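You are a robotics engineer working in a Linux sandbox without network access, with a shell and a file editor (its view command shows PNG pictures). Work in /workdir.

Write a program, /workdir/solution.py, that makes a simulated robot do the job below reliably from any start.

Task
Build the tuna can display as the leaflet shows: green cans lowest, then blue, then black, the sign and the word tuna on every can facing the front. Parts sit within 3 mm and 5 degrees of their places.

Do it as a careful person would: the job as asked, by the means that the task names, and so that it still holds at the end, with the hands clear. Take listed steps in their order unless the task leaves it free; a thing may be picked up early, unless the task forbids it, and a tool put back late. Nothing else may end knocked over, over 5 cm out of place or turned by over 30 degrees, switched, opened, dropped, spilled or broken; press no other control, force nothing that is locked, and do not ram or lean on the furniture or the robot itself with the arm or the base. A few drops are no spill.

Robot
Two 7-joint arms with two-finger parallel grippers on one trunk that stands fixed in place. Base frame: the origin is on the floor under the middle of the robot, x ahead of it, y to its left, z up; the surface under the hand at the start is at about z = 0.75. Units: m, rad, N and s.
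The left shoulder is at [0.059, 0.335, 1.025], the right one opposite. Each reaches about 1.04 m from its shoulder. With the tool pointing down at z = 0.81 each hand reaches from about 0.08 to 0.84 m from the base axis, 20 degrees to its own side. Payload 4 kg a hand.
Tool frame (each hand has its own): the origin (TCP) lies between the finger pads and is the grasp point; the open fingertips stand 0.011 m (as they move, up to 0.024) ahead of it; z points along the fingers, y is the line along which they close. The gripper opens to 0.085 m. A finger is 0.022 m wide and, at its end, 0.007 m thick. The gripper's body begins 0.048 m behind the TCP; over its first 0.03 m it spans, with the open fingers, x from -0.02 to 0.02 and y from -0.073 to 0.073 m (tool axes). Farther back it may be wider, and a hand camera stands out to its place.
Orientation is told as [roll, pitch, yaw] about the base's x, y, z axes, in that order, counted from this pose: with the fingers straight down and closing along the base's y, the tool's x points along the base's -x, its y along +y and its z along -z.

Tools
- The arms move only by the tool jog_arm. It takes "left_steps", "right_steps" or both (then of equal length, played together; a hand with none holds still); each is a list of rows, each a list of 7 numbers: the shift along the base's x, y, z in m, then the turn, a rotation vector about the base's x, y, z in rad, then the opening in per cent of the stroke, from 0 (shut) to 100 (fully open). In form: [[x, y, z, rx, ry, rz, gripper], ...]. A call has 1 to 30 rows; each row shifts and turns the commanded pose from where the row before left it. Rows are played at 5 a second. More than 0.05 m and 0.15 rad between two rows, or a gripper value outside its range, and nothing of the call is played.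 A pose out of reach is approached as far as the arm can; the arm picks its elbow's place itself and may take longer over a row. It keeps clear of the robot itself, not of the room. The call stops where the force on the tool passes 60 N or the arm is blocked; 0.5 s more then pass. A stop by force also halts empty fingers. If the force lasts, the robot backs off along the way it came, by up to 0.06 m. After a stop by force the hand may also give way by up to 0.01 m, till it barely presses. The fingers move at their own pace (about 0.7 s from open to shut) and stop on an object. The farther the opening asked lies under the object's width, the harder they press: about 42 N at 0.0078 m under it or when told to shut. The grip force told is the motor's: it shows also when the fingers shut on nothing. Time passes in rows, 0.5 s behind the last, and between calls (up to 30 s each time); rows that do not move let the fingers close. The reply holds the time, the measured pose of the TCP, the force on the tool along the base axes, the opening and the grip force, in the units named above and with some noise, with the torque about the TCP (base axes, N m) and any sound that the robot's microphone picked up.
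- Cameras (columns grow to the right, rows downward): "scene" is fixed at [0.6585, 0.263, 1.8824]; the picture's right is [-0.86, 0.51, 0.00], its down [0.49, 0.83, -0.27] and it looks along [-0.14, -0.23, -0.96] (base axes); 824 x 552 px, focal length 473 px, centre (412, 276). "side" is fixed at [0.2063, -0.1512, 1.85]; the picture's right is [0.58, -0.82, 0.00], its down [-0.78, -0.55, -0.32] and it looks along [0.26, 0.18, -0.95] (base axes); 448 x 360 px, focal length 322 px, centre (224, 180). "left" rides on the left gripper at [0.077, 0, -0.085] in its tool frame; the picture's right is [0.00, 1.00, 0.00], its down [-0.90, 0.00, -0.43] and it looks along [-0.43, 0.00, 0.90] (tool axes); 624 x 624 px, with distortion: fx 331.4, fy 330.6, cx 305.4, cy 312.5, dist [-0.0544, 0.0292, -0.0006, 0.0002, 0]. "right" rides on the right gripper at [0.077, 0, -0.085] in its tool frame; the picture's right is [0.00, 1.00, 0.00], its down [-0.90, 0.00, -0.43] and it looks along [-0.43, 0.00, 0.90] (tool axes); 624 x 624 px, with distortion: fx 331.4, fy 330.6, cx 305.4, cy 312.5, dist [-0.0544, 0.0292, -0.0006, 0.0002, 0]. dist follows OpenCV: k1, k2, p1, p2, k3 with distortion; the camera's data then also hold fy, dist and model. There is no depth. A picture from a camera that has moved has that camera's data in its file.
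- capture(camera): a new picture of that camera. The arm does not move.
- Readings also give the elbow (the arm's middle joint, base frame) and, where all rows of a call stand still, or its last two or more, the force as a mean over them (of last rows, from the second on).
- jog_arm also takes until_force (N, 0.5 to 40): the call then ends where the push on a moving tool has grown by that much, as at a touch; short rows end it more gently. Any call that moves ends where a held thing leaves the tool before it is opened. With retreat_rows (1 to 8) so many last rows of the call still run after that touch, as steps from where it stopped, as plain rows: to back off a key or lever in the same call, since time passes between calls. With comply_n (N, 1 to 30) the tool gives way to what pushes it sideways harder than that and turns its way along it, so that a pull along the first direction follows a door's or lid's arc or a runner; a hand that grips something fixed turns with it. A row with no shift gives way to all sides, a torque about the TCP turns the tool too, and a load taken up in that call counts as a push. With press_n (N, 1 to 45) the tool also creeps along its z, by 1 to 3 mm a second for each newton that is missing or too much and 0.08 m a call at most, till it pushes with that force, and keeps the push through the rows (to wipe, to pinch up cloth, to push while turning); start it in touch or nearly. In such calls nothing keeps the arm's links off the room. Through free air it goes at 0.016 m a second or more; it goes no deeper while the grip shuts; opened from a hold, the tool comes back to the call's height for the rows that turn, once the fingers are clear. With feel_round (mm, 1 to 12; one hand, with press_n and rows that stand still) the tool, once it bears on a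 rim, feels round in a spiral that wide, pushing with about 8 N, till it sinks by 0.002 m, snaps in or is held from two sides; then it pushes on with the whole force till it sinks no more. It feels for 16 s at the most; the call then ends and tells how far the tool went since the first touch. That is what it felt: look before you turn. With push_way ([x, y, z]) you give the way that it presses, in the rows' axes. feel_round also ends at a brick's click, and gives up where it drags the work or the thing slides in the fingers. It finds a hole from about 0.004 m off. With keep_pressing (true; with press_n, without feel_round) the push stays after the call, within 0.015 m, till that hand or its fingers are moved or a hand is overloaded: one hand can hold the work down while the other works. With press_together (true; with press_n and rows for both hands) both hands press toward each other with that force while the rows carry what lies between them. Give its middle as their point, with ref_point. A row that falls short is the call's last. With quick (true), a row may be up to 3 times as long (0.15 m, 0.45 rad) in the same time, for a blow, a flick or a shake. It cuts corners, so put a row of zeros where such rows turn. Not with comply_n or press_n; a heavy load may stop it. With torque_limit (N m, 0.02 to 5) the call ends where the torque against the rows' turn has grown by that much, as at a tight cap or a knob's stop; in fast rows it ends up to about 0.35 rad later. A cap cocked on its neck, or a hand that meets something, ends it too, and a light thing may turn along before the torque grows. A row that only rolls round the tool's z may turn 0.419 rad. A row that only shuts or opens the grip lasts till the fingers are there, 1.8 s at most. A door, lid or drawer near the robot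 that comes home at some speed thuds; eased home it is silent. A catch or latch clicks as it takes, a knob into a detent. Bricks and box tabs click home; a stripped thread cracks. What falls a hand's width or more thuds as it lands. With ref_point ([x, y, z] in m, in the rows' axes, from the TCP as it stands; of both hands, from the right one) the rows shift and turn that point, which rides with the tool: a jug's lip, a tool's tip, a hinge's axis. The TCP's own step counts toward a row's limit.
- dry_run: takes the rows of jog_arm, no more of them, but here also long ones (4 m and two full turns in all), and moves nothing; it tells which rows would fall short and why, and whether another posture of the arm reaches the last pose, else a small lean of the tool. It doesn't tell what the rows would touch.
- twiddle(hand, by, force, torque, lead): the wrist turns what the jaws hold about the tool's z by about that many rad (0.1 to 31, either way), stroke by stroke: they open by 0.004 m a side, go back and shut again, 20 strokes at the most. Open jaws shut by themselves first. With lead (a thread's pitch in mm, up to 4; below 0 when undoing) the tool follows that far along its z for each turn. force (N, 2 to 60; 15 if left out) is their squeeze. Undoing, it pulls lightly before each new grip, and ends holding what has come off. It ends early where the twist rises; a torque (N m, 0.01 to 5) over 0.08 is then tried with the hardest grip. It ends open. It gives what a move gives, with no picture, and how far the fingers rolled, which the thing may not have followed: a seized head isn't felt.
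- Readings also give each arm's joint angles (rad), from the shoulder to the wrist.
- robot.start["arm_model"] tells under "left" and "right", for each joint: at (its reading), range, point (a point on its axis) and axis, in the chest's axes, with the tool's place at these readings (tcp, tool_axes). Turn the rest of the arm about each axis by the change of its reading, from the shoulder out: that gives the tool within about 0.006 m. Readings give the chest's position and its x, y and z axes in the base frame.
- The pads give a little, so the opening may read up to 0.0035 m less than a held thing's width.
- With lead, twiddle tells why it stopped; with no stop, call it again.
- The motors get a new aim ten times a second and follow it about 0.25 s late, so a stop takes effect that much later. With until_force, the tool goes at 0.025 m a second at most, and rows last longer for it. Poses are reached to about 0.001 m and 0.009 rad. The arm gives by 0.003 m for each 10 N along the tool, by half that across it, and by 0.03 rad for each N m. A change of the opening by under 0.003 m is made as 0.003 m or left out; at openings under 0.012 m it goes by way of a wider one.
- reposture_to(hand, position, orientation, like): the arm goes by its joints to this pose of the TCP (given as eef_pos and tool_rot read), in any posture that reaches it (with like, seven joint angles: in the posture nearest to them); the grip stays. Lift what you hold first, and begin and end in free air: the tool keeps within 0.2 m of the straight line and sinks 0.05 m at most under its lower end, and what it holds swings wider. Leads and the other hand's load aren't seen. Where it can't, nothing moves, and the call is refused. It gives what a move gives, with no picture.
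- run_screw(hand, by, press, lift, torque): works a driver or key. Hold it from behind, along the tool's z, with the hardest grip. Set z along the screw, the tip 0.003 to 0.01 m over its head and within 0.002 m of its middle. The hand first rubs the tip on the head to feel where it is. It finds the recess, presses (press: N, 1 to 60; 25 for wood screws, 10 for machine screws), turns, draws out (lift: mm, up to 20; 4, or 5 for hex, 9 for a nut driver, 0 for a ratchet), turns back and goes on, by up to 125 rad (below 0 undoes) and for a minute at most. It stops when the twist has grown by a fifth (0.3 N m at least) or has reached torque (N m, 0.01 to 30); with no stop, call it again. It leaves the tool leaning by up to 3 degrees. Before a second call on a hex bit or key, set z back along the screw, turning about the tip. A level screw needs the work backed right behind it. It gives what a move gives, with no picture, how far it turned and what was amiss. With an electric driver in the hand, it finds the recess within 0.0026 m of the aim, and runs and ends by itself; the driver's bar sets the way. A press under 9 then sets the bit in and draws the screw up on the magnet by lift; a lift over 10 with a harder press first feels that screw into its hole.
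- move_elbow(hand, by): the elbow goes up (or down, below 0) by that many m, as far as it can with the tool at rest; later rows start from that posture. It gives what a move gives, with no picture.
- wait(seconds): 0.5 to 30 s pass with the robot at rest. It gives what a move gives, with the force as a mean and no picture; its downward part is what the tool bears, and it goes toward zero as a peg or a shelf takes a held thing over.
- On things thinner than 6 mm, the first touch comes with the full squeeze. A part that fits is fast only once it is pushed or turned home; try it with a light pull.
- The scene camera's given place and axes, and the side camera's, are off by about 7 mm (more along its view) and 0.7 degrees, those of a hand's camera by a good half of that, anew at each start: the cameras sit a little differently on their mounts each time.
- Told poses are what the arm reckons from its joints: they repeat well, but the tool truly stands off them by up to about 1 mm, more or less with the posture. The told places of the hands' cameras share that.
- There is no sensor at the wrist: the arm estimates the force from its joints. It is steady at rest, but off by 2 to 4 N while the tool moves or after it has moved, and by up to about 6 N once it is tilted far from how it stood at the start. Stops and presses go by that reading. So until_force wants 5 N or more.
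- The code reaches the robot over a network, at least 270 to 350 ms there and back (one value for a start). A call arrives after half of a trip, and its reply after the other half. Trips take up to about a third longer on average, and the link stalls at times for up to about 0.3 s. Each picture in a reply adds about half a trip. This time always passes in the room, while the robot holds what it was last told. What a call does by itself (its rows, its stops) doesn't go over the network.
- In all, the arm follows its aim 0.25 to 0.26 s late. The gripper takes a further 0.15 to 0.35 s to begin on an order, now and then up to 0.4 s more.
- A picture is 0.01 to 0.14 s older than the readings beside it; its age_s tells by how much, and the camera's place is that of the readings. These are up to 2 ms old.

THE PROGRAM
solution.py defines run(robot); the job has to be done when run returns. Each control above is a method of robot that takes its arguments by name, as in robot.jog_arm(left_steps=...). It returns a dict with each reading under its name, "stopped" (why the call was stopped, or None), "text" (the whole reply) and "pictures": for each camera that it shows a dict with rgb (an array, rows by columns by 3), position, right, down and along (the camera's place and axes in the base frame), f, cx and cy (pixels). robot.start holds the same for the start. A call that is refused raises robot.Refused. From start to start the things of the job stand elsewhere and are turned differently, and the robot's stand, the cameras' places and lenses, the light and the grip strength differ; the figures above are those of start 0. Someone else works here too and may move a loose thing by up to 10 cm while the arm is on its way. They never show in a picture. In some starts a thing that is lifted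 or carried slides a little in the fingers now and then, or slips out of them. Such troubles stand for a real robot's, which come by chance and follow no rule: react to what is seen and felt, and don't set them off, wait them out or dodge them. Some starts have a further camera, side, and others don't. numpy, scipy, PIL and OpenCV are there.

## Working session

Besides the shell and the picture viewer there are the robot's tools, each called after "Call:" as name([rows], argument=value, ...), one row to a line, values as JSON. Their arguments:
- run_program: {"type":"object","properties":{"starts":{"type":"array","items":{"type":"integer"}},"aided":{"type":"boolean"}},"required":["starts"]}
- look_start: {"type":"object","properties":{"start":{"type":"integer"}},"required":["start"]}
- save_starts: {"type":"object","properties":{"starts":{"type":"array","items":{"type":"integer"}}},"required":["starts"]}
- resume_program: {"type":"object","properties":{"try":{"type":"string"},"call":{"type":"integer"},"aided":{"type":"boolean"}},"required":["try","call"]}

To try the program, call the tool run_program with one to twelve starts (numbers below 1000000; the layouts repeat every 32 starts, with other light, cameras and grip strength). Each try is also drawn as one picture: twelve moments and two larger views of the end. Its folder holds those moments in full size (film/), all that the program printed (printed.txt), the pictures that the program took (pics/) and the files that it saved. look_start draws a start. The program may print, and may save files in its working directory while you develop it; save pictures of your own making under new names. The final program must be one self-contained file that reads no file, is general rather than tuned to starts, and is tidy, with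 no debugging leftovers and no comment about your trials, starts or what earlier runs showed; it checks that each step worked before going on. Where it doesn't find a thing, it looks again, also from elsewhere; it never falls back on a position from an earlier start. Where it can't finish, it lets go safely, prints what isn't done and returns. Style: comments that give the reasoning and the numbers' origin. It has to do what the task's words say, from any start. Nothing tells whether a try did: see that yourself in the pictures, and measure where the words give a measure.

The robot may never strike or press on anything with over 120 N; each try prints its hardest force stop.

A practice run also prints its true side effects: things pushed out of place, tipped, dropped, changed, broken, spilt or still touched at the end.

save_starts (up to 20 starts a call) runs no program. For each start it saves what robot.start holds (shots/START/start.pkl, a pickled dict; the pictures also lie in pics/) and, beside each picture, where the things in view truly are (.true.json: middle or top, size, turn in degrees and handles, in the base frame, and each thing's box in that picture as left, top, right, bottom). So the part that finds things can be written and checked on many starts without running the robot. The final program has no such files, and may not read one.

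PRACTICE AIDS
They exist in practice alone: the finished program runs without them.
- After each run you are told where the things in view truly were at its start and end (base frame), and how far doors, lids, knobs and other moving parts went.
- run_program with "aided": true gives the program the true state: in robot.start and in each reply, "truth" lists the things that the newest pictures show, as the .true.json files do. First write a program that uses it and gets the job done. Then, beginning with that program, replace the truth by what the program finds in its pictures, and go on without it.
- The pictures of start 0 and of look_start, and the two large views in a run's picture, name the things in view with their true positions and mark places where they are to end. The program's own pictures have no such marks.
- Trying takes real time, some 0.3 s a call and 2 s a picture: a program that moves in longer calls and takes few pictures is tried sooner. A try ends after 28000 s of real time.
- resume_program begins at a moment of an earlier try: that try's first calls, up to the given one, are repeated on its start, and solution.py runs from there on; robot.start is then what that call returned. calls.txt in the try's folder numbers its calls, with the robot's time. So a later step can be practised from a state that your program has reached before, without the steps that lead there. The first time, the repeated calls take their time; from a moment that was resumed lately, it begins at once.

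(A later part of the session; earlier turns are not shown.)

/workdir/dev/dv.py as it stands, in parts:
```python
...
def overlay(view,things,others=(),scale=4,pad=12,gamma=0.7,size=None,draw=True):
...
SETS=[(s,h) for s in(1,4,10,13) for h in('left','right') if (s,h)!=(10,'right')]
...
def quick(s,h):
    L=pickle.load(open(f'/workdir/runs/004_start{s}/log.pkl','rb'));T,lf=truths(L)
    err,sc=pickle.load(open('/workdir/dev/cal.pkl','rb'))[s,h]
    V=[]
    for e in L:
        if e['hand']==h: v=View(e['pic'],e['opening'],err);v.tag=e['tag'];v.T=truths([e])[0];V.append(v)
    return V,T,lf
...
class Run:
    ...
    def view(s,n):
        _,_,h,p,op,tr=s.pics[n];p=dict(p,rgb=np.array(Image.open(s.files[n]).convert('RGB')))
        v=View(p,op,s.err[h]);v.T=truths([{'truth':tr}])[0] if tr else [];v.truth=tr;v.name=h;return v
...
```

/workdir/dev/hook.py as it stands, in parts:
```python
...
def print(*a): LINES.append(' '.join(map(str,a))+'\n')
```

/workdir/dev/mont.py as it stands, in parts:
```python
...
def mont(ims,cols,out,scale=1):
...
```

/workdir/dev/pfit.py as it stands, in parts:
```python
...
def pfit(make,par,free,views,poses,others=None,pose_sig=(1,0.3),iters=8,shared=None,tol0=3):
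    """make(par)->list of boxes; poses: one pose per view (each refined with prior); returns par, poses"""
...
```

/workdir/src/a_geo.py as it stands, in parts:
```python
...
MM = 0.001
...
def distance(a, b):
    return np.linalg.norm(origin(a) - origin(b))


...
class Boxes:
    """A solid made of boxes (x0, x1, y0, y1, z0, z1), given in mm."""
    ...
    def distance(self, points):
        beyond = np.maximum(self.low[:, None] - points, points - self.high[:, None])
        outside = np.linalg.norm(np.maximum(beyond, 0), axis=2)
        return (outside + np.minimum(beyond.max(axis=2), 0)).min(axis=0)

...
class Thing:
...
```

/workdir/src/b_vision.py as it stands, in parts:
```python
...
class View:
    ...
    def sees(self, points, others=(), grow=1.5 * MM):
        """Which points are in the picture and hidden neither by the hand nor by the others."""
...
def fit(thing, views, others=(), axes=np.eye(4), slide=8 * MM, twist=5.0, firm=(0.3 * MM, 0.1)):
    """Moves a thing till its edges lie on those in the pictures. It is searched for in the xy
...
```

View /workdir/dev/m.png

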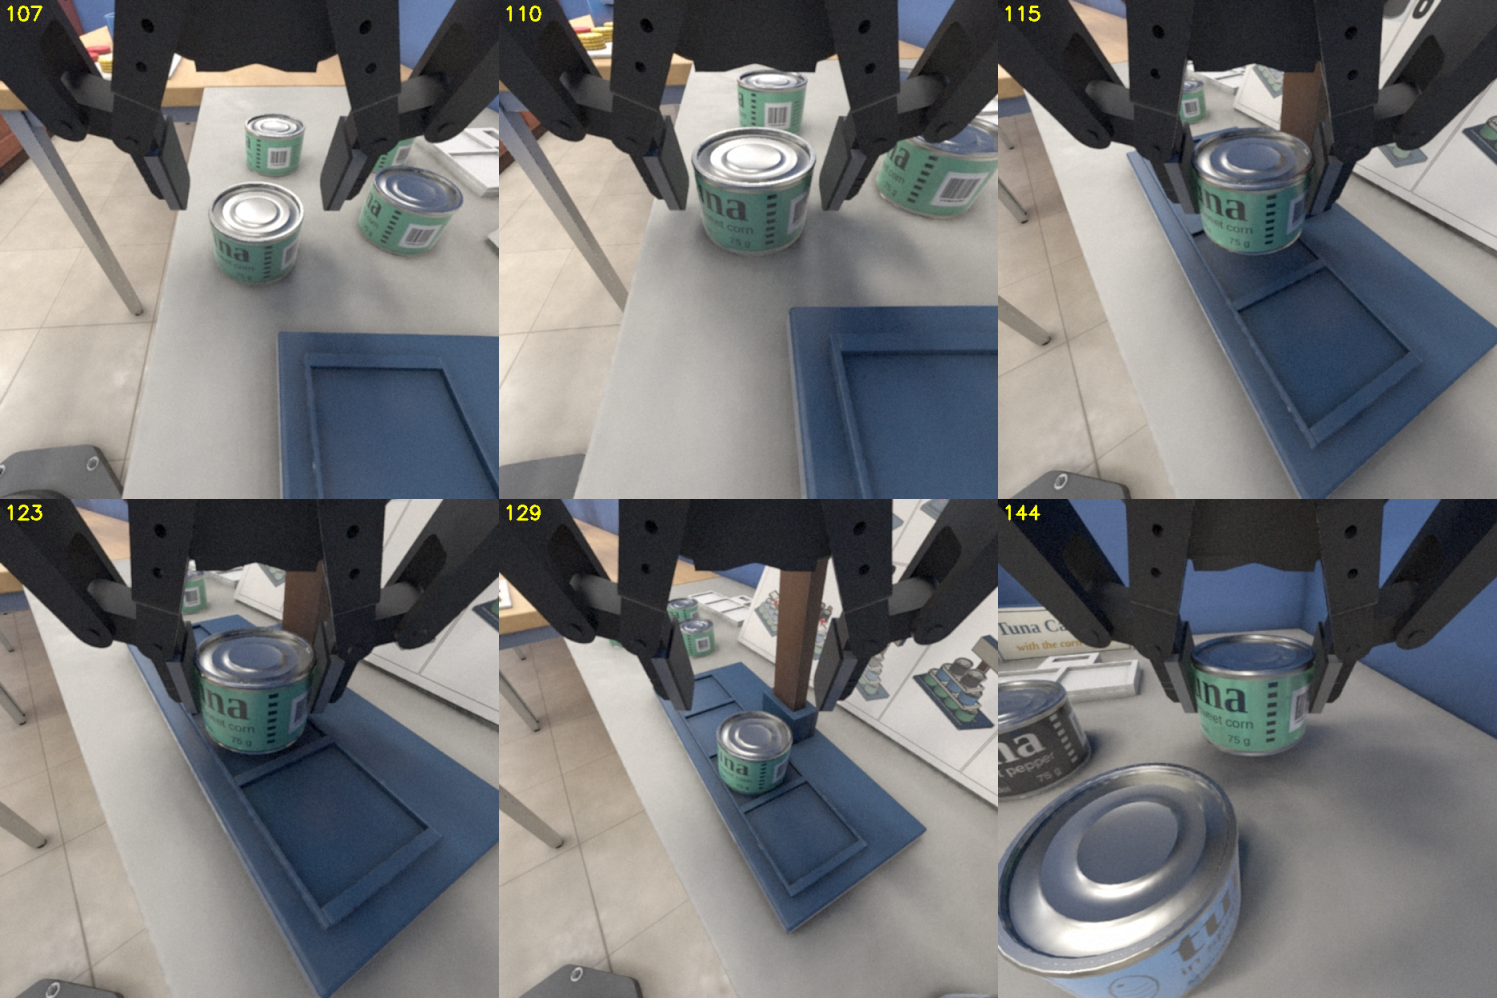

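View /workdir/dev/m2.png

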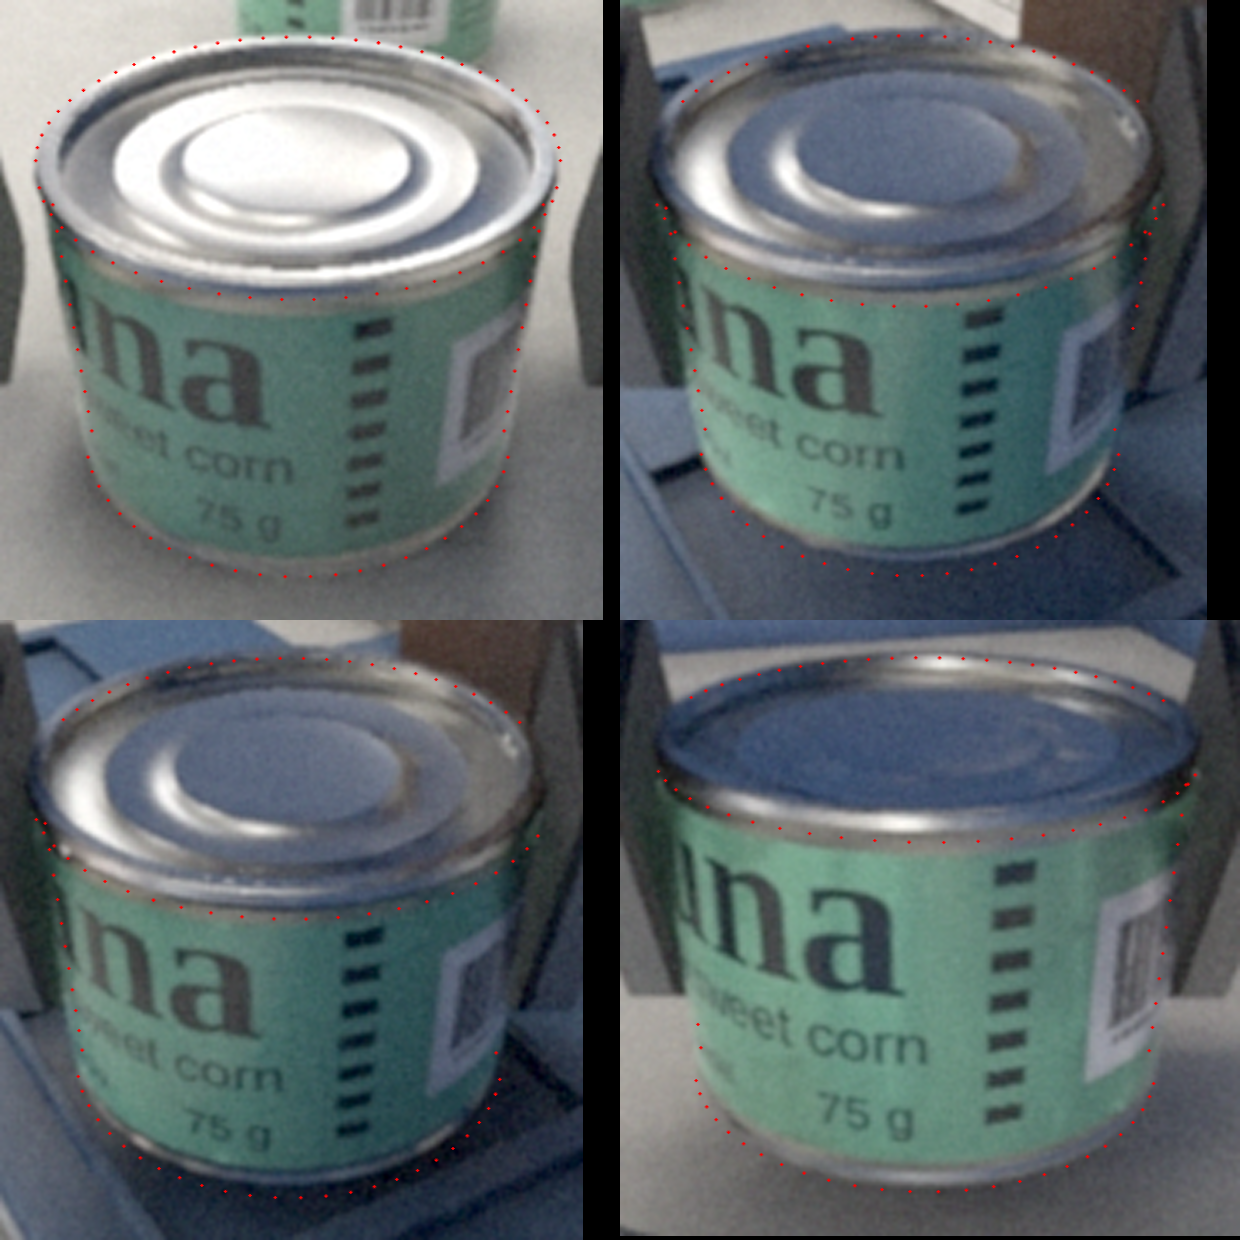

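```bash
cd /workdir && sed -n 120,127p runs/009_start0/calls.txt | cut -c1-200; cat > solution.py <<'E'
def show(r):
    print(r['t'], r['stopped'], r['right_eef_pos'], r['right_tool_rot'], r['right_contact_force'], {k:v for k,v in r.items() if not k.startswith(('left','right','chest')) and k not in('text','truth','pictures','stopped','t')})
def tr(robot):
    r=robot.capture(camera='right')
    print([(t['name'][:16],t['centre'],t['yaw'],t['tilt']) for t in r['truth'] if abs(t['centre'][1])<0.1 and 'leaf' not in t['name']])
def run(robot):
    show(robot.wait(seconds=0.5)); tr(robot)
    r=robot.jog_arm(right_steps=[[0,0,0,0,0,0,0]]*3,press_n=8,feel_round=4,push_way=[0,0,-1]); show(r); print(r['text'][:400])
    show(robot.wait(seconds=0.5)); tr(robot)
    for dx,dy in((0.003,0),(-0.002,0.002),(0,-0.002)):
        r=robot.jog_arm(right_steps=[[0,0,0.005,0,0,0,0]]*2+[[dx,dy,0,0,0,0,0]]+[[0]*7]*2); show(r); tr(robot)
        r=robot.jog_arm(right_steps=[[0,0,0,0,0,0,0]]*3,press_n=8,feel_round=4,push_way=[0,0,-1]); show(r); tr(robot)
E
```

```text
120 221.1 s jog_arm
121 222.6 s jog_arm
122 223.9 s wait
123 224.2 s capture
124 226.4 s jog_arm
125 227.8 s wait
126 229.7 s jog_arm
127 232.0 s jog_arm
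```

Call:
resume_program(try="009_start0", call=122, aided=true)

```text
start 0: the program ran to its end; ended at 291 s after 17 calls; force stops 0; side effects: mini corn is still touched; picture: runs/010_start0/film.png
truly, at the start (base frame, m): display base middle [0.558, 0.018, 0.772], turned -96.0 degrees; display post middle [0.718, -0.433, 0.756], turned -101.0 degrees; small sweet corn can middle [0.508, 0.219, 0.769], turned -64.0 degrees; small sweet corn can middle [0.533, 0.336, 0.769], turned -112.0 degrees; small sweet corn can middle [0.61, 0.234, 0.769], turned -121.0 degrees; small sweet corn can middle [0.637, 0.336, 0.769], turned -93.0 degrees; long shelf middle [0.748, 0.364, 0.755], turned -89.0 degrees; small spring water can middle [0.524, -0.197, 0.769], turned 173.0 degrees; small spring water can middle [0.501, -0.27, 0.769], turned 3.0 degrees; small spring water can middle [0.519, -0.391, 0.769], turned -41.0 degrees; short shelf middle [0.729, -0.31, 0.755], turned -90.0 degrees; small hot pepper can middle [0.615, -0.208, 0.769], turned -54.0 degrees; small hot pepper can middle [0.607, -0.328, 0.769], turned -100.0 degrees; display sign middle [0.82, -0.295, 0.775], turned -85.0 degrees; leaflet middle [0.766, 0.01, 0.883], turned -90.0 degrees
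truly, at the end (base frame, m): display base middle [0.556, 0.017, 0.772], turned -96.0 degrees; display post middle [0.59, 0.014, 0.846], turned 85.0 degrees; small sweet corn can middle [0.536, -0.015, 0.786], turned -89.0 degrees; small sweet corn can middle [0.533, 0.336, 0.769], turned -112.0 degrees; small sweet corn can middle [0.61, 0.234, 0.769], turned -121.0 degrees; small sweet corn can middle [0.637, 0.336, 0.769], turned -93.0 degrees; long shelf middle [0.748, 0.364, 0.755], turned -89.0 degrees; small spring water can middle [0.524, -0.197, 0.769], turned 173.0 degrees; small spring water can middle [0.501, -0.27, 0.769], turned 3.0 degrees; small spring water can middle [0.519, -0.391, 0.769], turned -41.0 degrees; short shelf middle [0.729, -0.31, 0.755], turned -90.0 degrees; small hot pepper can middle [0.615, -0.208, 0.769], turned -54.0 degrees; small hot pepper can middle [0.607, -0.328, 0.769], turned -100.0 degrees; display sign middle [0.82, -0.295, 0.775], turned -85.0 degrees; leaflet middle [0.766, 0.01, 0.883], turned -90.0 degrees
3298, 1.0795]
left_tool_rot: [0.004, 0.003, 0.347]
left_contact_force: [0.6, 0.5, -1.4]
left_mean force: [0.27, -0.29, -1.35]
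left_moment: [-0.07, -0.02, 0.09]
left_opening: 0.0852
left_gripper_force: 0.0
left_joint angles: [-0.229, -0.016, -0.222, 1.766, -0.002, 1.395, 2.8]
left_elbow: [0.051, 0.3339, 1.445]
right_eef_pos: [0.5341, -0.0127, 0.7949]
right_tool_rot
235.6 None [0.5341, -0.0127, 0.7949] [-0.004, -0.346, 0.944] [-0.4, -0.8, -1.2] {}
[('display base', [0.558, 0.018, 0.772], -96.0, 0), ('display post', [0.592, 0.014, 0.846], 85.0, 0), ('small sweet corn', [0.536, -0.009, 0.783], -95.0, 0)]
238.1 None [0.537, -0.0123, 0.805] [-0.004, -0.346, 0.944] [-0.6, -0.3, -1.8] {}
[('display base', [0.558, 0.018, 0.772], -96.0, 0), ('display post', [0.592, 0.014, 0.846], 85.0, 0), ('small sweet corn', [0.539, -0.009, 0.793], -95.0, 0)]
249.1 stopped in row 3 (right hand): it sank and bears again, or is held from two sides; the commanded pose is now the measured one [0.5335, -0.0145, 0.795] [-0.003, -0.36, 0.943] [0.6, 0.2, -1.4] {'the right tool went since the first touch': [-0.0043, -0.0028, -0.0038], 'stopped in row 3 (right hand)': 'it sank and bears again, or is held from two sides; the commanded pose is now the measured one'}
[('display base', [0.558, 0.018, 0.772], -96.0, 0), ('display post', [0.591, 0.014, 0.846], 85.0, 0), ('small sweet corn', [0.536, -0.011, 0.783], -95.0, 1)]
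251.4 None [0.5309, -0.0128, 0.8045] [-0.003, -0.361, 0.943] [0.9, -0.6, -1.1] {}
[('display base', [0.558, 0.018, 0.772], -96.0, 0), ('display post', [0.591, 0.014, 0.846], 85.0, 0), ('small sweet corn', [0.533, -0.009, 0.793], -95.0, 1)]
269.8 None [0.535, -0.0153, 0.7946] [-0.002, -0.361, 0.976] [-0.8, 3.0, 4.2] {'the right tool went since the first touch': [0.0035, -0.0028, -0.004]}
[('display base', [0.557, 0.017, 0.772], -96.0, 0), ('display post', [0.591, 0.014, 0.846], 85.0, 0), ('small sweet corn', [0.537, -0.012, 0.783], -93.0, 0)]
272.1 None [0.535, -0.0204, 0.8004] [0.0, -0.356, 0.969] [-1.7, 0.1, -1.1] {}
[('display base', [0.557, 0.017, 0.772], -96.0, 0), ('display post', [0.591, 0.014, 0.846], 85.0, 0), ('small sweet corn', [0.537, -0.017, 0.788], -94.0, 0)]
290.1 None [0.5343, -0.0186, 0.798] [-0.006, -0.354, 1.054] [-13.8, 1.8, 8.4] {'the right tool went since the first touch': [-0.001, 0.0014, -0.0006]}
[('display base', [0.556, 0.017, 0.772], -96.0, 0), ('display post', [0.59, 0.014, 0.846], 85.0, 0), ('small sweet corn', [0.536, -0.015, 0.786], -89.0, 2)]
```

```bash
cd /workdir
cat dev/pfit.py; ls dev; cat dev/fake.out | tail -12
```

```text
from dv import *
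def pfit(make,par,free,views,poses,others=None,pose_sig=(1,0.3),iters=8,shared=None,tol0=3):
    """make(par)->list of boxes; poses: one pose per view (each refined with prior); returns par, poses"""
    par=dict(par);poses=[p.copy() for p in poses];tot=np.zeros((len(views),6))
    for it in range(iters):
        tol=max(0.7,tol0*0.7**it)
        B=Boxes(*make(par),spacing=1.5)
        P,W,A,Bn=B.ridges
        # owner box and relative coords
        rel=(P[None]-B.low[:,None])/(B.high-B.low)[:,None]
        ok=((rel>-1e-6)&(rel<1+1e-6)).all(2)&(((abs(rel)<1e-6)|(abs(rel-1)<1e-6)).sum(2)>=2)
        own=ok.argmax(0);rel=rel[own,np.arange(len(P))]
        D=[]
        for k in free:
            q=dict(par);q[k]+=0.01;B2=Boxes(*make(q));D.append((B2.low[own]+rel*(B2.high-B2.low)[own]-P)/0.01)
        n=len(free)+6*len(views)+6;H=np.zeros((n,n));g=np.zeros(n);Q=[]
        for i,(v,T) in enumerate(zip(views,poses)):
            eye=apply(inv(T),v.eye);s=~B.hides(P+0.05*MM*(A+Bn),eye,0);s[s]=v.sees(apply(T,P[s]),others[i] if others else ())
            p=apply(T,P[s]);w=W[s]@T[:3,:3].T;px=v.project(p);al=unit(v.project(p+1e-4*w)-px);ac=al[:,::-1]*[1,-1]
            off=np.arange(-30,31)/4
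            prof=np.mean([v.sample(px[:,None]+off[:,None]*ac[:,None]+t*al[:,None]) for t in range(-2,3)],0)
            sl=4*ndimage.gaussian_filter1d(prof,3.2,axis=1,order=1);st=np.sqrt((sl**2).mean(2))/(prof.mean((1,2))[:,None]+20)
            l,h,r=st[:,:-2],st[:,1:-1],st[:,2:];pk=(h>=l)&(h>r);o=off[1:-1]
            b=np.argmax(pk*h*np.exp(-.5*(o/(1.5*tol))**2),1);ar=np.arange(len(b));miss=o[b];f=pk[ar,b]*saturate(h[ar,b])
            wt=f/(1+(miss/tol)**2)**2/(10*.25);Q.append(np.mean(f*(abs(miss)<1)))
            J=np.zeros((len(p),n))
            for k,d in enumerate(D): J[:,k]=((v.project(p+0.01*d[s]@T[:3,:3].T)-px)*ac).sum(1)/0.01
            for k in range(6):
                e=np.zeros(6);e[k]=1e-5;J[:,len(free)+6*i+k]=J[:,n-6+k]=((v.project(apply(T@small_move(e),P[s]))-px)*ac).sum(1)/1e-5
            H+=J.T*wt@J;g+=J.T@(wt*miss)
        pr=np.r_[[1/2**2]*len(free),np.tile([1/(pose_sig[0]*MM)**2]*3+[1/np.radians(pose_sig[1])**2]*3,len(views)),shared if shared is not None else [1e4]*6]
        g[len(free):-6]-=pr[len(free):-6]*tot.ravel()
        x=np.linalg.solve(H+np.diag(pr),g);sd=np.sqrt(np.diag(np.linalg.inv(H+np.diag(pr))))
        for k,name in enumerate(free): par[name]+=x[k]
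        dx=x[len(free):-6].reshape(-1,6);tot+=dx
        poses=[T@small_move(d+x[-6:]) for T,d in zip(poses,dx)]
    print(' '.join(f'{k}={par[k]:.2f}({sd[i]:.2f})' for i,k in enumerate(free)),np.array(Q))
    return par,poses
def tool_of(rd,h):
    r,p,y=np.degrees(rd[h+'_tool_rot']);return tool_pose(*rd[h+'_eef_pos'],y,-p,r)
ba.py
build.py
cal.pkl
cans.pkl
dv.py
emu.py
exp3.py
explib.py
fake.out
fake.py
hook.py
m.png
m1.png
m2.png
m3.png
m4.png
mont.py
pfit.py
rect.py
t.py
t1.py
tr.py
4 pos:1(0) gre:1(3) gre:1(1) gre:1(3) gre:1(2) lon:2(1) blu:1(2) blu:1(2) blu:1(2) sho:1(0) bla:1(2) bla:1(2) sig:1(0)
5 pos:1(3) gre:1(3) gre:1(1) gre:1(4) gre:1(2) lon:1(0) blu:1(4) blu:1(2) blu:1(2) sho:1(0) bla:1(2) bla:1(2) sig:1(0)
6 pos:1(1) gre:1(3) gre:1(1) gre:1(4) gre:1(2) lon:1(1) blu:1(2) blu:1(2) blu:1(2) sho:2(1) bla:1(2) bla:1(2) sig:1(1)
7 pos:1(1) gre:1(4) gre:1(2) gre:1(3) gre:1(2) lon:1(0) blu:1(2) blu:1(2) blu:1(2) sho:1(0) bla:1(2) bla:1(2) sig:1(0)
8 pos:1(1) gre:1(2) gre:1(1) gre:1(3) gre:1(2) lon:1(1) blu:1(2) blu:1(2) blu:1(2) sho:1(0) bla:1(2) bla:1(2) sig:1(1)
9 pos:1(3) gre:1(2) gre:1(1) gre:1(2) gre:1(2) lon:2(2) blu:1(2) blu:1(2) blu:1(2) sho:1(0) bla:1(2) bla:1(2) sig:1(0)
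10 pos:1(0) gre:1(2) gre:1(1) gre:1(2) gre:1(2) lon:2(1) blu:1(2) blu:1(2) blu:1(2) sho:1(0) bla:1(2) bla:1(2) sig:1(0)
11 pos:1(1) gre:1(3) gre:1(1) gre:1(2) gre:1(1) lon:1(0) blu:1(1) blu:1(2) blu:1(2) sho:1(0) bla:1(2) bla:1(2) sig:1(0)
12 pos:1(0) gre:1(3) gre:1(1) gre:1(3) gre:1(1) lon:2(1) blu:1(1) blu:1(1) blu:1(1) sho:1(0) bla:1(1) bla:1(1) sig:2(2)
13 pos:1(1) gre:1(2) gre:1(1) gre:1(2) gre:1(2) lon:1(0) blu:1(2) blu:1(2) blu:1(2) sho:1(0) bla:1(2) bla:1(2) sig:1(1)
14 pos:1(1) gre:1(4) gre:1(2) gre:1(2) gre:1(2) lon:1(1) blu:1(2) blu:1(2) blu:1(2) sho:1(1) bla:1(2) bla:1(2) sig:1(1)
15 pos:1(1) gre:1(2) gre:1(2) gre:1(2) gre:1(2) lon:2(1) blu:1(2) blu:1(2) blu:1(2) sho:1(0) bla:1(2) bla:1(2) sig:1(0)
```

```bash
cd /workdir/dev && cat > t1.py <<'E'
from pfit import *
R=Run('009')
def make(p):
    f,top=p['plate'],p['plate']+p['rim']
    fr,bk=p['row']-p['px']/2,p['row']+p['px']/2
    m=(np.arange(4)-1.5)*p['pitch'];end=m[-1]+p['py']/2+p['endw']
    B=[(-92,24,-135,135,0,f),(fr-p['rw'],fr,-end,end,f,top),(bk,bk+p['rw'],-end,end,f,top)]
    B+=[(fr,bk,a,b,f,top) for a,b in zip([-end,*(m+p['py']/2)],[*(m-p['py']/2),end])]
    x0=p['x0'];ox,oy,ix,iy,t=p['ox'],p['oy'],p['ix'],p['iy'],p['top']
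    return B+[(x0-ox,x0-ix,-oy,oy,f,t),(x0+ix,x0+ox,-oy,oy,f,t),(x0-ix,x0+ix,-oy,-iy,f,t),(x0-ix,x0+ix,iy,oy,f,t)]
par=dict(plate=14,rim=4,row=-52,px=54.6,py=54.6,pitch=60,endw=5.4,rw=2,x0=0,ox=12.8,oy=23.6,ix=6.6,iy=15.6,top=44)
def go(V,T):
    V=[v for v in V if v.sees(T.skin).mean()>0.25 and distance(v.pose,T.pose)<0.36]
    return pfit(make,par,list(par),V,[T.pose]*len(V),pose_sig=(0.5,0.15)),V
V=[R.view(n) for n in R.pics if n<70]
T=[t for t in V[3].T if t.kind=='base'][0]
(p,P),V=go(V,T)
B=Boxes(*make(p))
mont([overlay(V[i],[Thing('b',B,P[i])],size=900) for i in (1,5,7,11)],2,'m.png',1)
for s,h in SETS:
    V,T,_=quick(s,h);go(V,[t for t in T if t.kind=='base'][0])
E
python3 t1.py
```

```text
plate=0.06(0.18) rim=2.83(0.18) row=-52.13(0.03) px=57.17(0.05) py=55.95(0.05) pitch=60.50(0.03) endw=4.77(0.09) rw=0.00(0.03) x0=1.06(0.08) ox=12.84(0.06) oy=24.00(0.07) ix=6.09(0.10) iy=15.71(0.09) top=30.22(0.15) [0.9  0.85 0.66 0.87 0.86 0.88 0.84 0.88 0.61 0.87 0.84 0.87]
plate=-0.07(0.15) rim=3.10(0.10) row=-52.08(0.03) px=57.10(0.06) py=55.88(0.07) pitch=60.43(0.04) endw=4.71(0.11) rw=0.00(0.04) x0=0.92(0.11) ox=12.44(0.08) oy=23.81(0.09) ix=6.45(0.12) iy=15.81(0.12) top=30.06(0.23) [0.88 0.87 0.73 0.91 0.91 0.91 0.77]
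plate=7.12(0.28) rim=3.02(0.10) row=-52.12(0.04) px=57.14(0.06) py=55.81(0.07) pitch=60.44(0.04) endw=4.80(0.10) rw=0.00(0.03) x0=1.07(0.11) ox=12.64(0.08) oy=24.01(0.09) ix=6.55(0.12) iy=15.81(0.12) top=37.11(0.33) [0.85 0.87 0.73 0.91 0.89 0.85 0.82]
plate=12.52(0.40) rim=3.40(0.11) row=-52.26(0.04) px=57.07(0.06) py=55.88(0.08) pitch=60.35(0.04) endw=4.66(0.12) rw=0.00(0.04) x0=0.82(0.11) ox=12.46(0.07) oy=23.91(0.08) ix=6.29(0.11) iy=15.60(0.13) top=42.83(0.43) [0.78 0.78 0.73 0.83 0.81 0.79 0.78]
plate=7.75(0.33) rim=3.08(0.11) row=-52.14(0.04) px=57.12(0.06) py=55.92(0.08) pitch=60.46(0.04) endw=4.69(0.11) rw=0.00(0.04) x0=1.02(0.12) ox=12.64(0.08) oy=23.87(0.09) ix=6.19(0.14) iy=15.69(0.13) top=37.94(0.37) [0.81 0.84 0.67 0.87 0.85 0.79 0.76]
plate=13.18(0.24) rim=3.36(0.10) row=-51.95(0.05) px=57.09(0.06) py=55.69(0.07) pitch=60.37(0.04) endw=4.81(0.10) rw=0.00(0.04) x0=0.94(0.13) ox=12.43(0.09) oy=23.89(0.10) ix=6.56(0.12) iy=15.77(0.13) top=43.49(0.30) [0.84 0.81 0.81 0.87 0.88 0.85 0.62 0.77]
plate=7.24(0.23) rim=3.28(0.11) row=-51.81(0.05) px=57.06(0.07) py=55.61(0.07) pitch=60.45(0.04) endw=4.81(0.09) rw=0.00(0.04) x0=1.08(0.14) ox=12.64(0.10) oy=23.97(0.09) ix=6.39(0.15) iy=15.80(0.12) top=37.36(0.29) [0.85 0.64 0.66 0.85 0.84 0.84 0.74 0.75]
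plate=6.22(0.23) rim=3.23(0.12) row=-51.91(0.05) px=57.15(0.07) py=55.66(0.07) pitch=60.45(0.04) endw=4.92(0.10) rw=0.00(0.04) x0=1.20(0.13) ox=12.86(0.08) oy=24.00(0.08) ix=6.38(0.17) iy=15.78(0.13) top=36.44(0.29) [0.86 0.85 0.68 0.87 0.86 0.88 0.81]
```

View /workdir/dev/m.png

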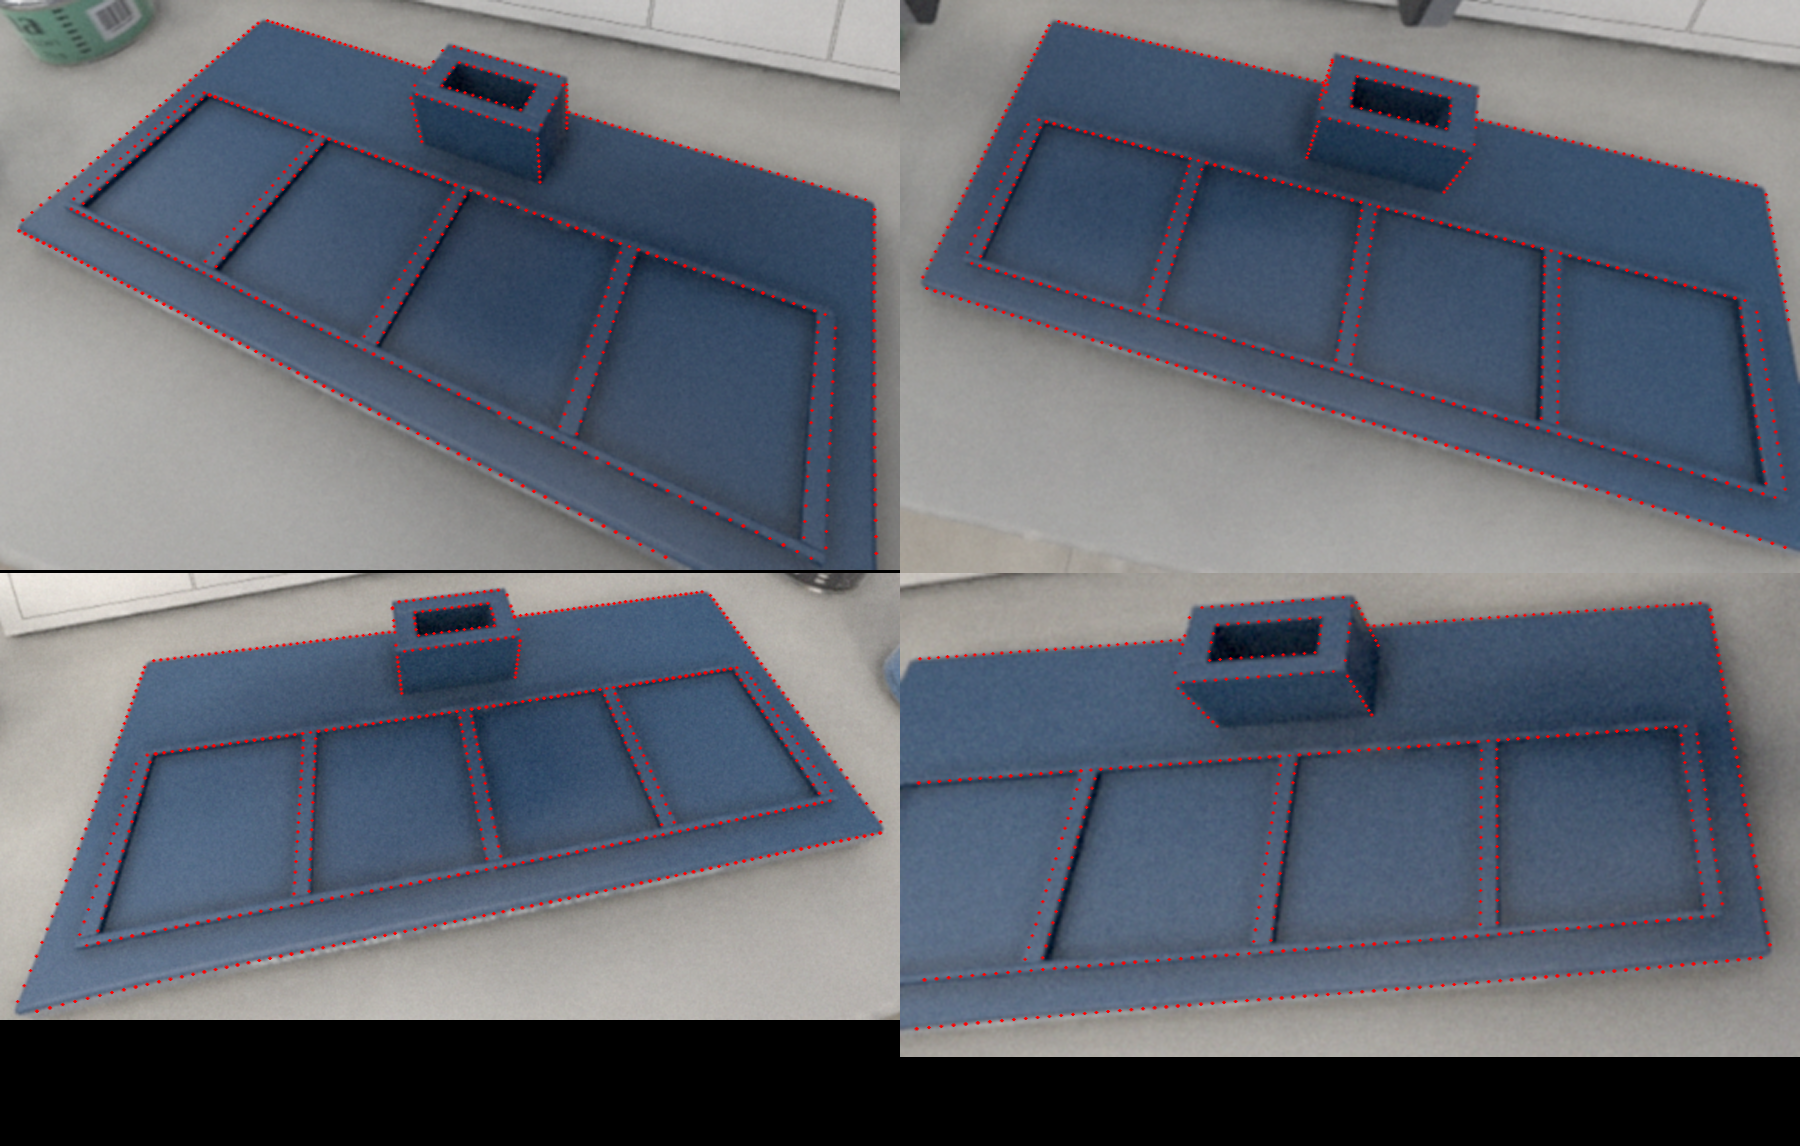

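```bash
cd /workdir/dev && cat > t1.py <<'E'
from pfit import *
R=Run('009')
def make(p):
    f,top=p['plate'],p['plate']+p['rim']
    fr,bk=p['row']-p['px']/2,p['row']+p['px']/2
    m=(np.arange(4)-1.5)*p['pitch'];end=m[-1]+p['py']/2+p['endw']
    B=[(p['xf'],p['xb'],-p['w'],p['w'],0,f),(fr-p['rw'],fr,-end,end,f,top),(bk,bk+p['rw'],-end,end,f,top)]
    B+=[(fr,bk,a,b,f,top) for a,b in zip([-end,*(m+p['py']/2)],[*(m-p['py']/2),end])]
    x0=p['x0'];ox,oy,ix,iy,t=p['ox'],p['oy'],p['ix'],p['iy'],p['top']
    return B+[(x0-ox,x0-ix,-oy,oy,f,t),(x0+ix,x0+ox,-oy,oy,f,t),(x0-ix,x0+ix,-oy,-iy,f,t),(x0-ix,x0+ix,iy,oy,f,t)]
par=dict(plate=14,rim=4,row=-52,px=54.6,py=54.6,pitch=60,endw=5.4,rw=2,x0=0,ox=12.6,oy=23.6,ix=6.6,iy=15.6,top=44,xf=-92,xb=24,w=135)
free=[k for k in par if k not in('x0','rw')]
if __name__=='__main__':
  def go(V,T,O=None):
    t,_=fit(Thing('b',Boxes(*make(par)),T.pose),V,slide=2*MM,twist=1)
    return pfit(make,par,free,V,[t.pose]*len(V),O,pose_sig=(0.5,0.15),shared=[1e4,1e4,1e8,1e8,1e8,1e3],tol0=1.2)
  V=[R.view(n) for n in R.pics if n<70]
  T=[t for t in V[3].T if t.kind=='base'][0]
  sel=lambda V,T:[v for v in V if v.sees(T.skin).mean()>0.25 and distance(v.pose,T.pose)<0.36]
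  go(sel(V,T),T)
  V=[R.view(n) for n in(83,87,101,104,107,110,115,123,129)]
  O=[[t for t in v.T if t.kind!='base'] for v in V]
  p,P=go(V,T,O)
  B=Boxes(*make(par))
  ims=[]
  for i in (1,7):
    t,q=fit(Thing('b',B,P[i]),[V[i]],O[i],slide=2*MM,twist=1,firm=(1*MM,.3));print(q,(t.middle-T.middle)*1000)
    ims+=[overlay(V[i],[t],O[i],size=1000,gamma=0.55)]
  mont(ims,2,'m.png',1)
  for s,h in SETS:
    V,T,_=quick(s,h);T=[t for t in T if t.kind=='base'][0];go(sel(V,T),T)
E
python3 t1.py | sed 's/([0-9.]*)//g'
```

```text
plate=12.81 rim=5.57 row=-52.37 px=54.67 py=55.17 pitch=59.86 endw=4.94 ox=12.38 oy=23.80 ix=6.53 iy=15.65 top=44.04 xf=-92.19 xb=23.85 w=135.02 [0.79 0.78 0.78 0.72 0.7  0.77 0.77 0.8  0.82 0.74 0.7  0.79]
plate=13.03 rim=4.55 row=-52.82 px=54.89 py=54.91 pitch=60.21 endw=5.19 ox=12.68 oy=23.96 ix=6.42 iy=15.66 top=43.39 xf=-92.72 xb=23.20 w=135.07 [0.84 0.86 0.79 0.8  0.73 0.56 0.75 0.67 0.74]
0.8766094 [-0.83 -0.37 -0.32]
0.73814636 [-0.34  0.13 -0.47]
plate=12.30 rim=5.49 row=-52.73 px=54.81 py=55.40 pitch=60.10 endw=4.90 ox=12.88 oy=23.69 ix=7.17 iy=15.74 top=44.22 xf=-92.79 xb=23.76 w=135.50 [0.76 0.8  0.79 0.8  0.77 0.8  0.78]
plate=12.02 rim=5.38 row=-52.56 px=54.81 py=55.32 pitch=60.05 endw=4.97 ox=12.59 oy=23.86 ix=6.96 iy=15.74 top=43.55 xf=-92.54 xb=23.87 w=135.42 [0.77 0.79 0.82 0.8  0.76 0.78 0.76]
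plate=12.50 rim=5.65 row=-52.64 px=54.69 py=55.20 pitch=59.83 endw=4.95 ox=12.95 oy=23.68 ix=7.05 iy=15.54 top=44.27 xf=-92.53 xb=23.54 w=134.99 [0.74 0.73 0.75 0.72 0.68 0.76 0.59]
plate=11.47 rim=5.64 row=-52.81 px=54.81 py=55.37 pitch=60.02 endw=4.98 ox=12.97 oy=23.70 ix=7.13 iy=15.61 top=43.28 xf=-92.80 xb=23.58 w=135.48 [0.73 0.73 0.79 0.73 0.71 0.77 0.71]
plate=13.15 rim=5.45 row=-52.49 px=54.74 py=55.12 pitch=60.00 endw=4.98 ox=12.09 oy=23.88 ix=6.64 iy=15.82 top=44.16 xf=-92.42 xb=23.87 w=135.14 [0.8  0.79 0.81 0.78 0.77 0.82 0.64 0.73]
plate=12.83 rim=5.31 row=-52.44 px=54.83 py=55.12 pitch=60.02 endw=4.91 ox=12.25 oy=23.84 ix=6.62 iy=15.75 top=43.96 xf=-92.35 xb=23.93 w=135.11 [0.79 0.78 0.79 0.73 0.74 0.78 0.7  0.71]
plate=12.79 rim=5.48 row=-52.29 px=54.76 py=55.07 pitch=59.87 endw=5.00 ox=12.12 oy=23.78 ix=6.64 iy=15.67 top=43.98 xf=-92.10 xb=24.03 w=135.03 [0.78 0.8  0.85 0.83 0.79 0.82 0.74]
```

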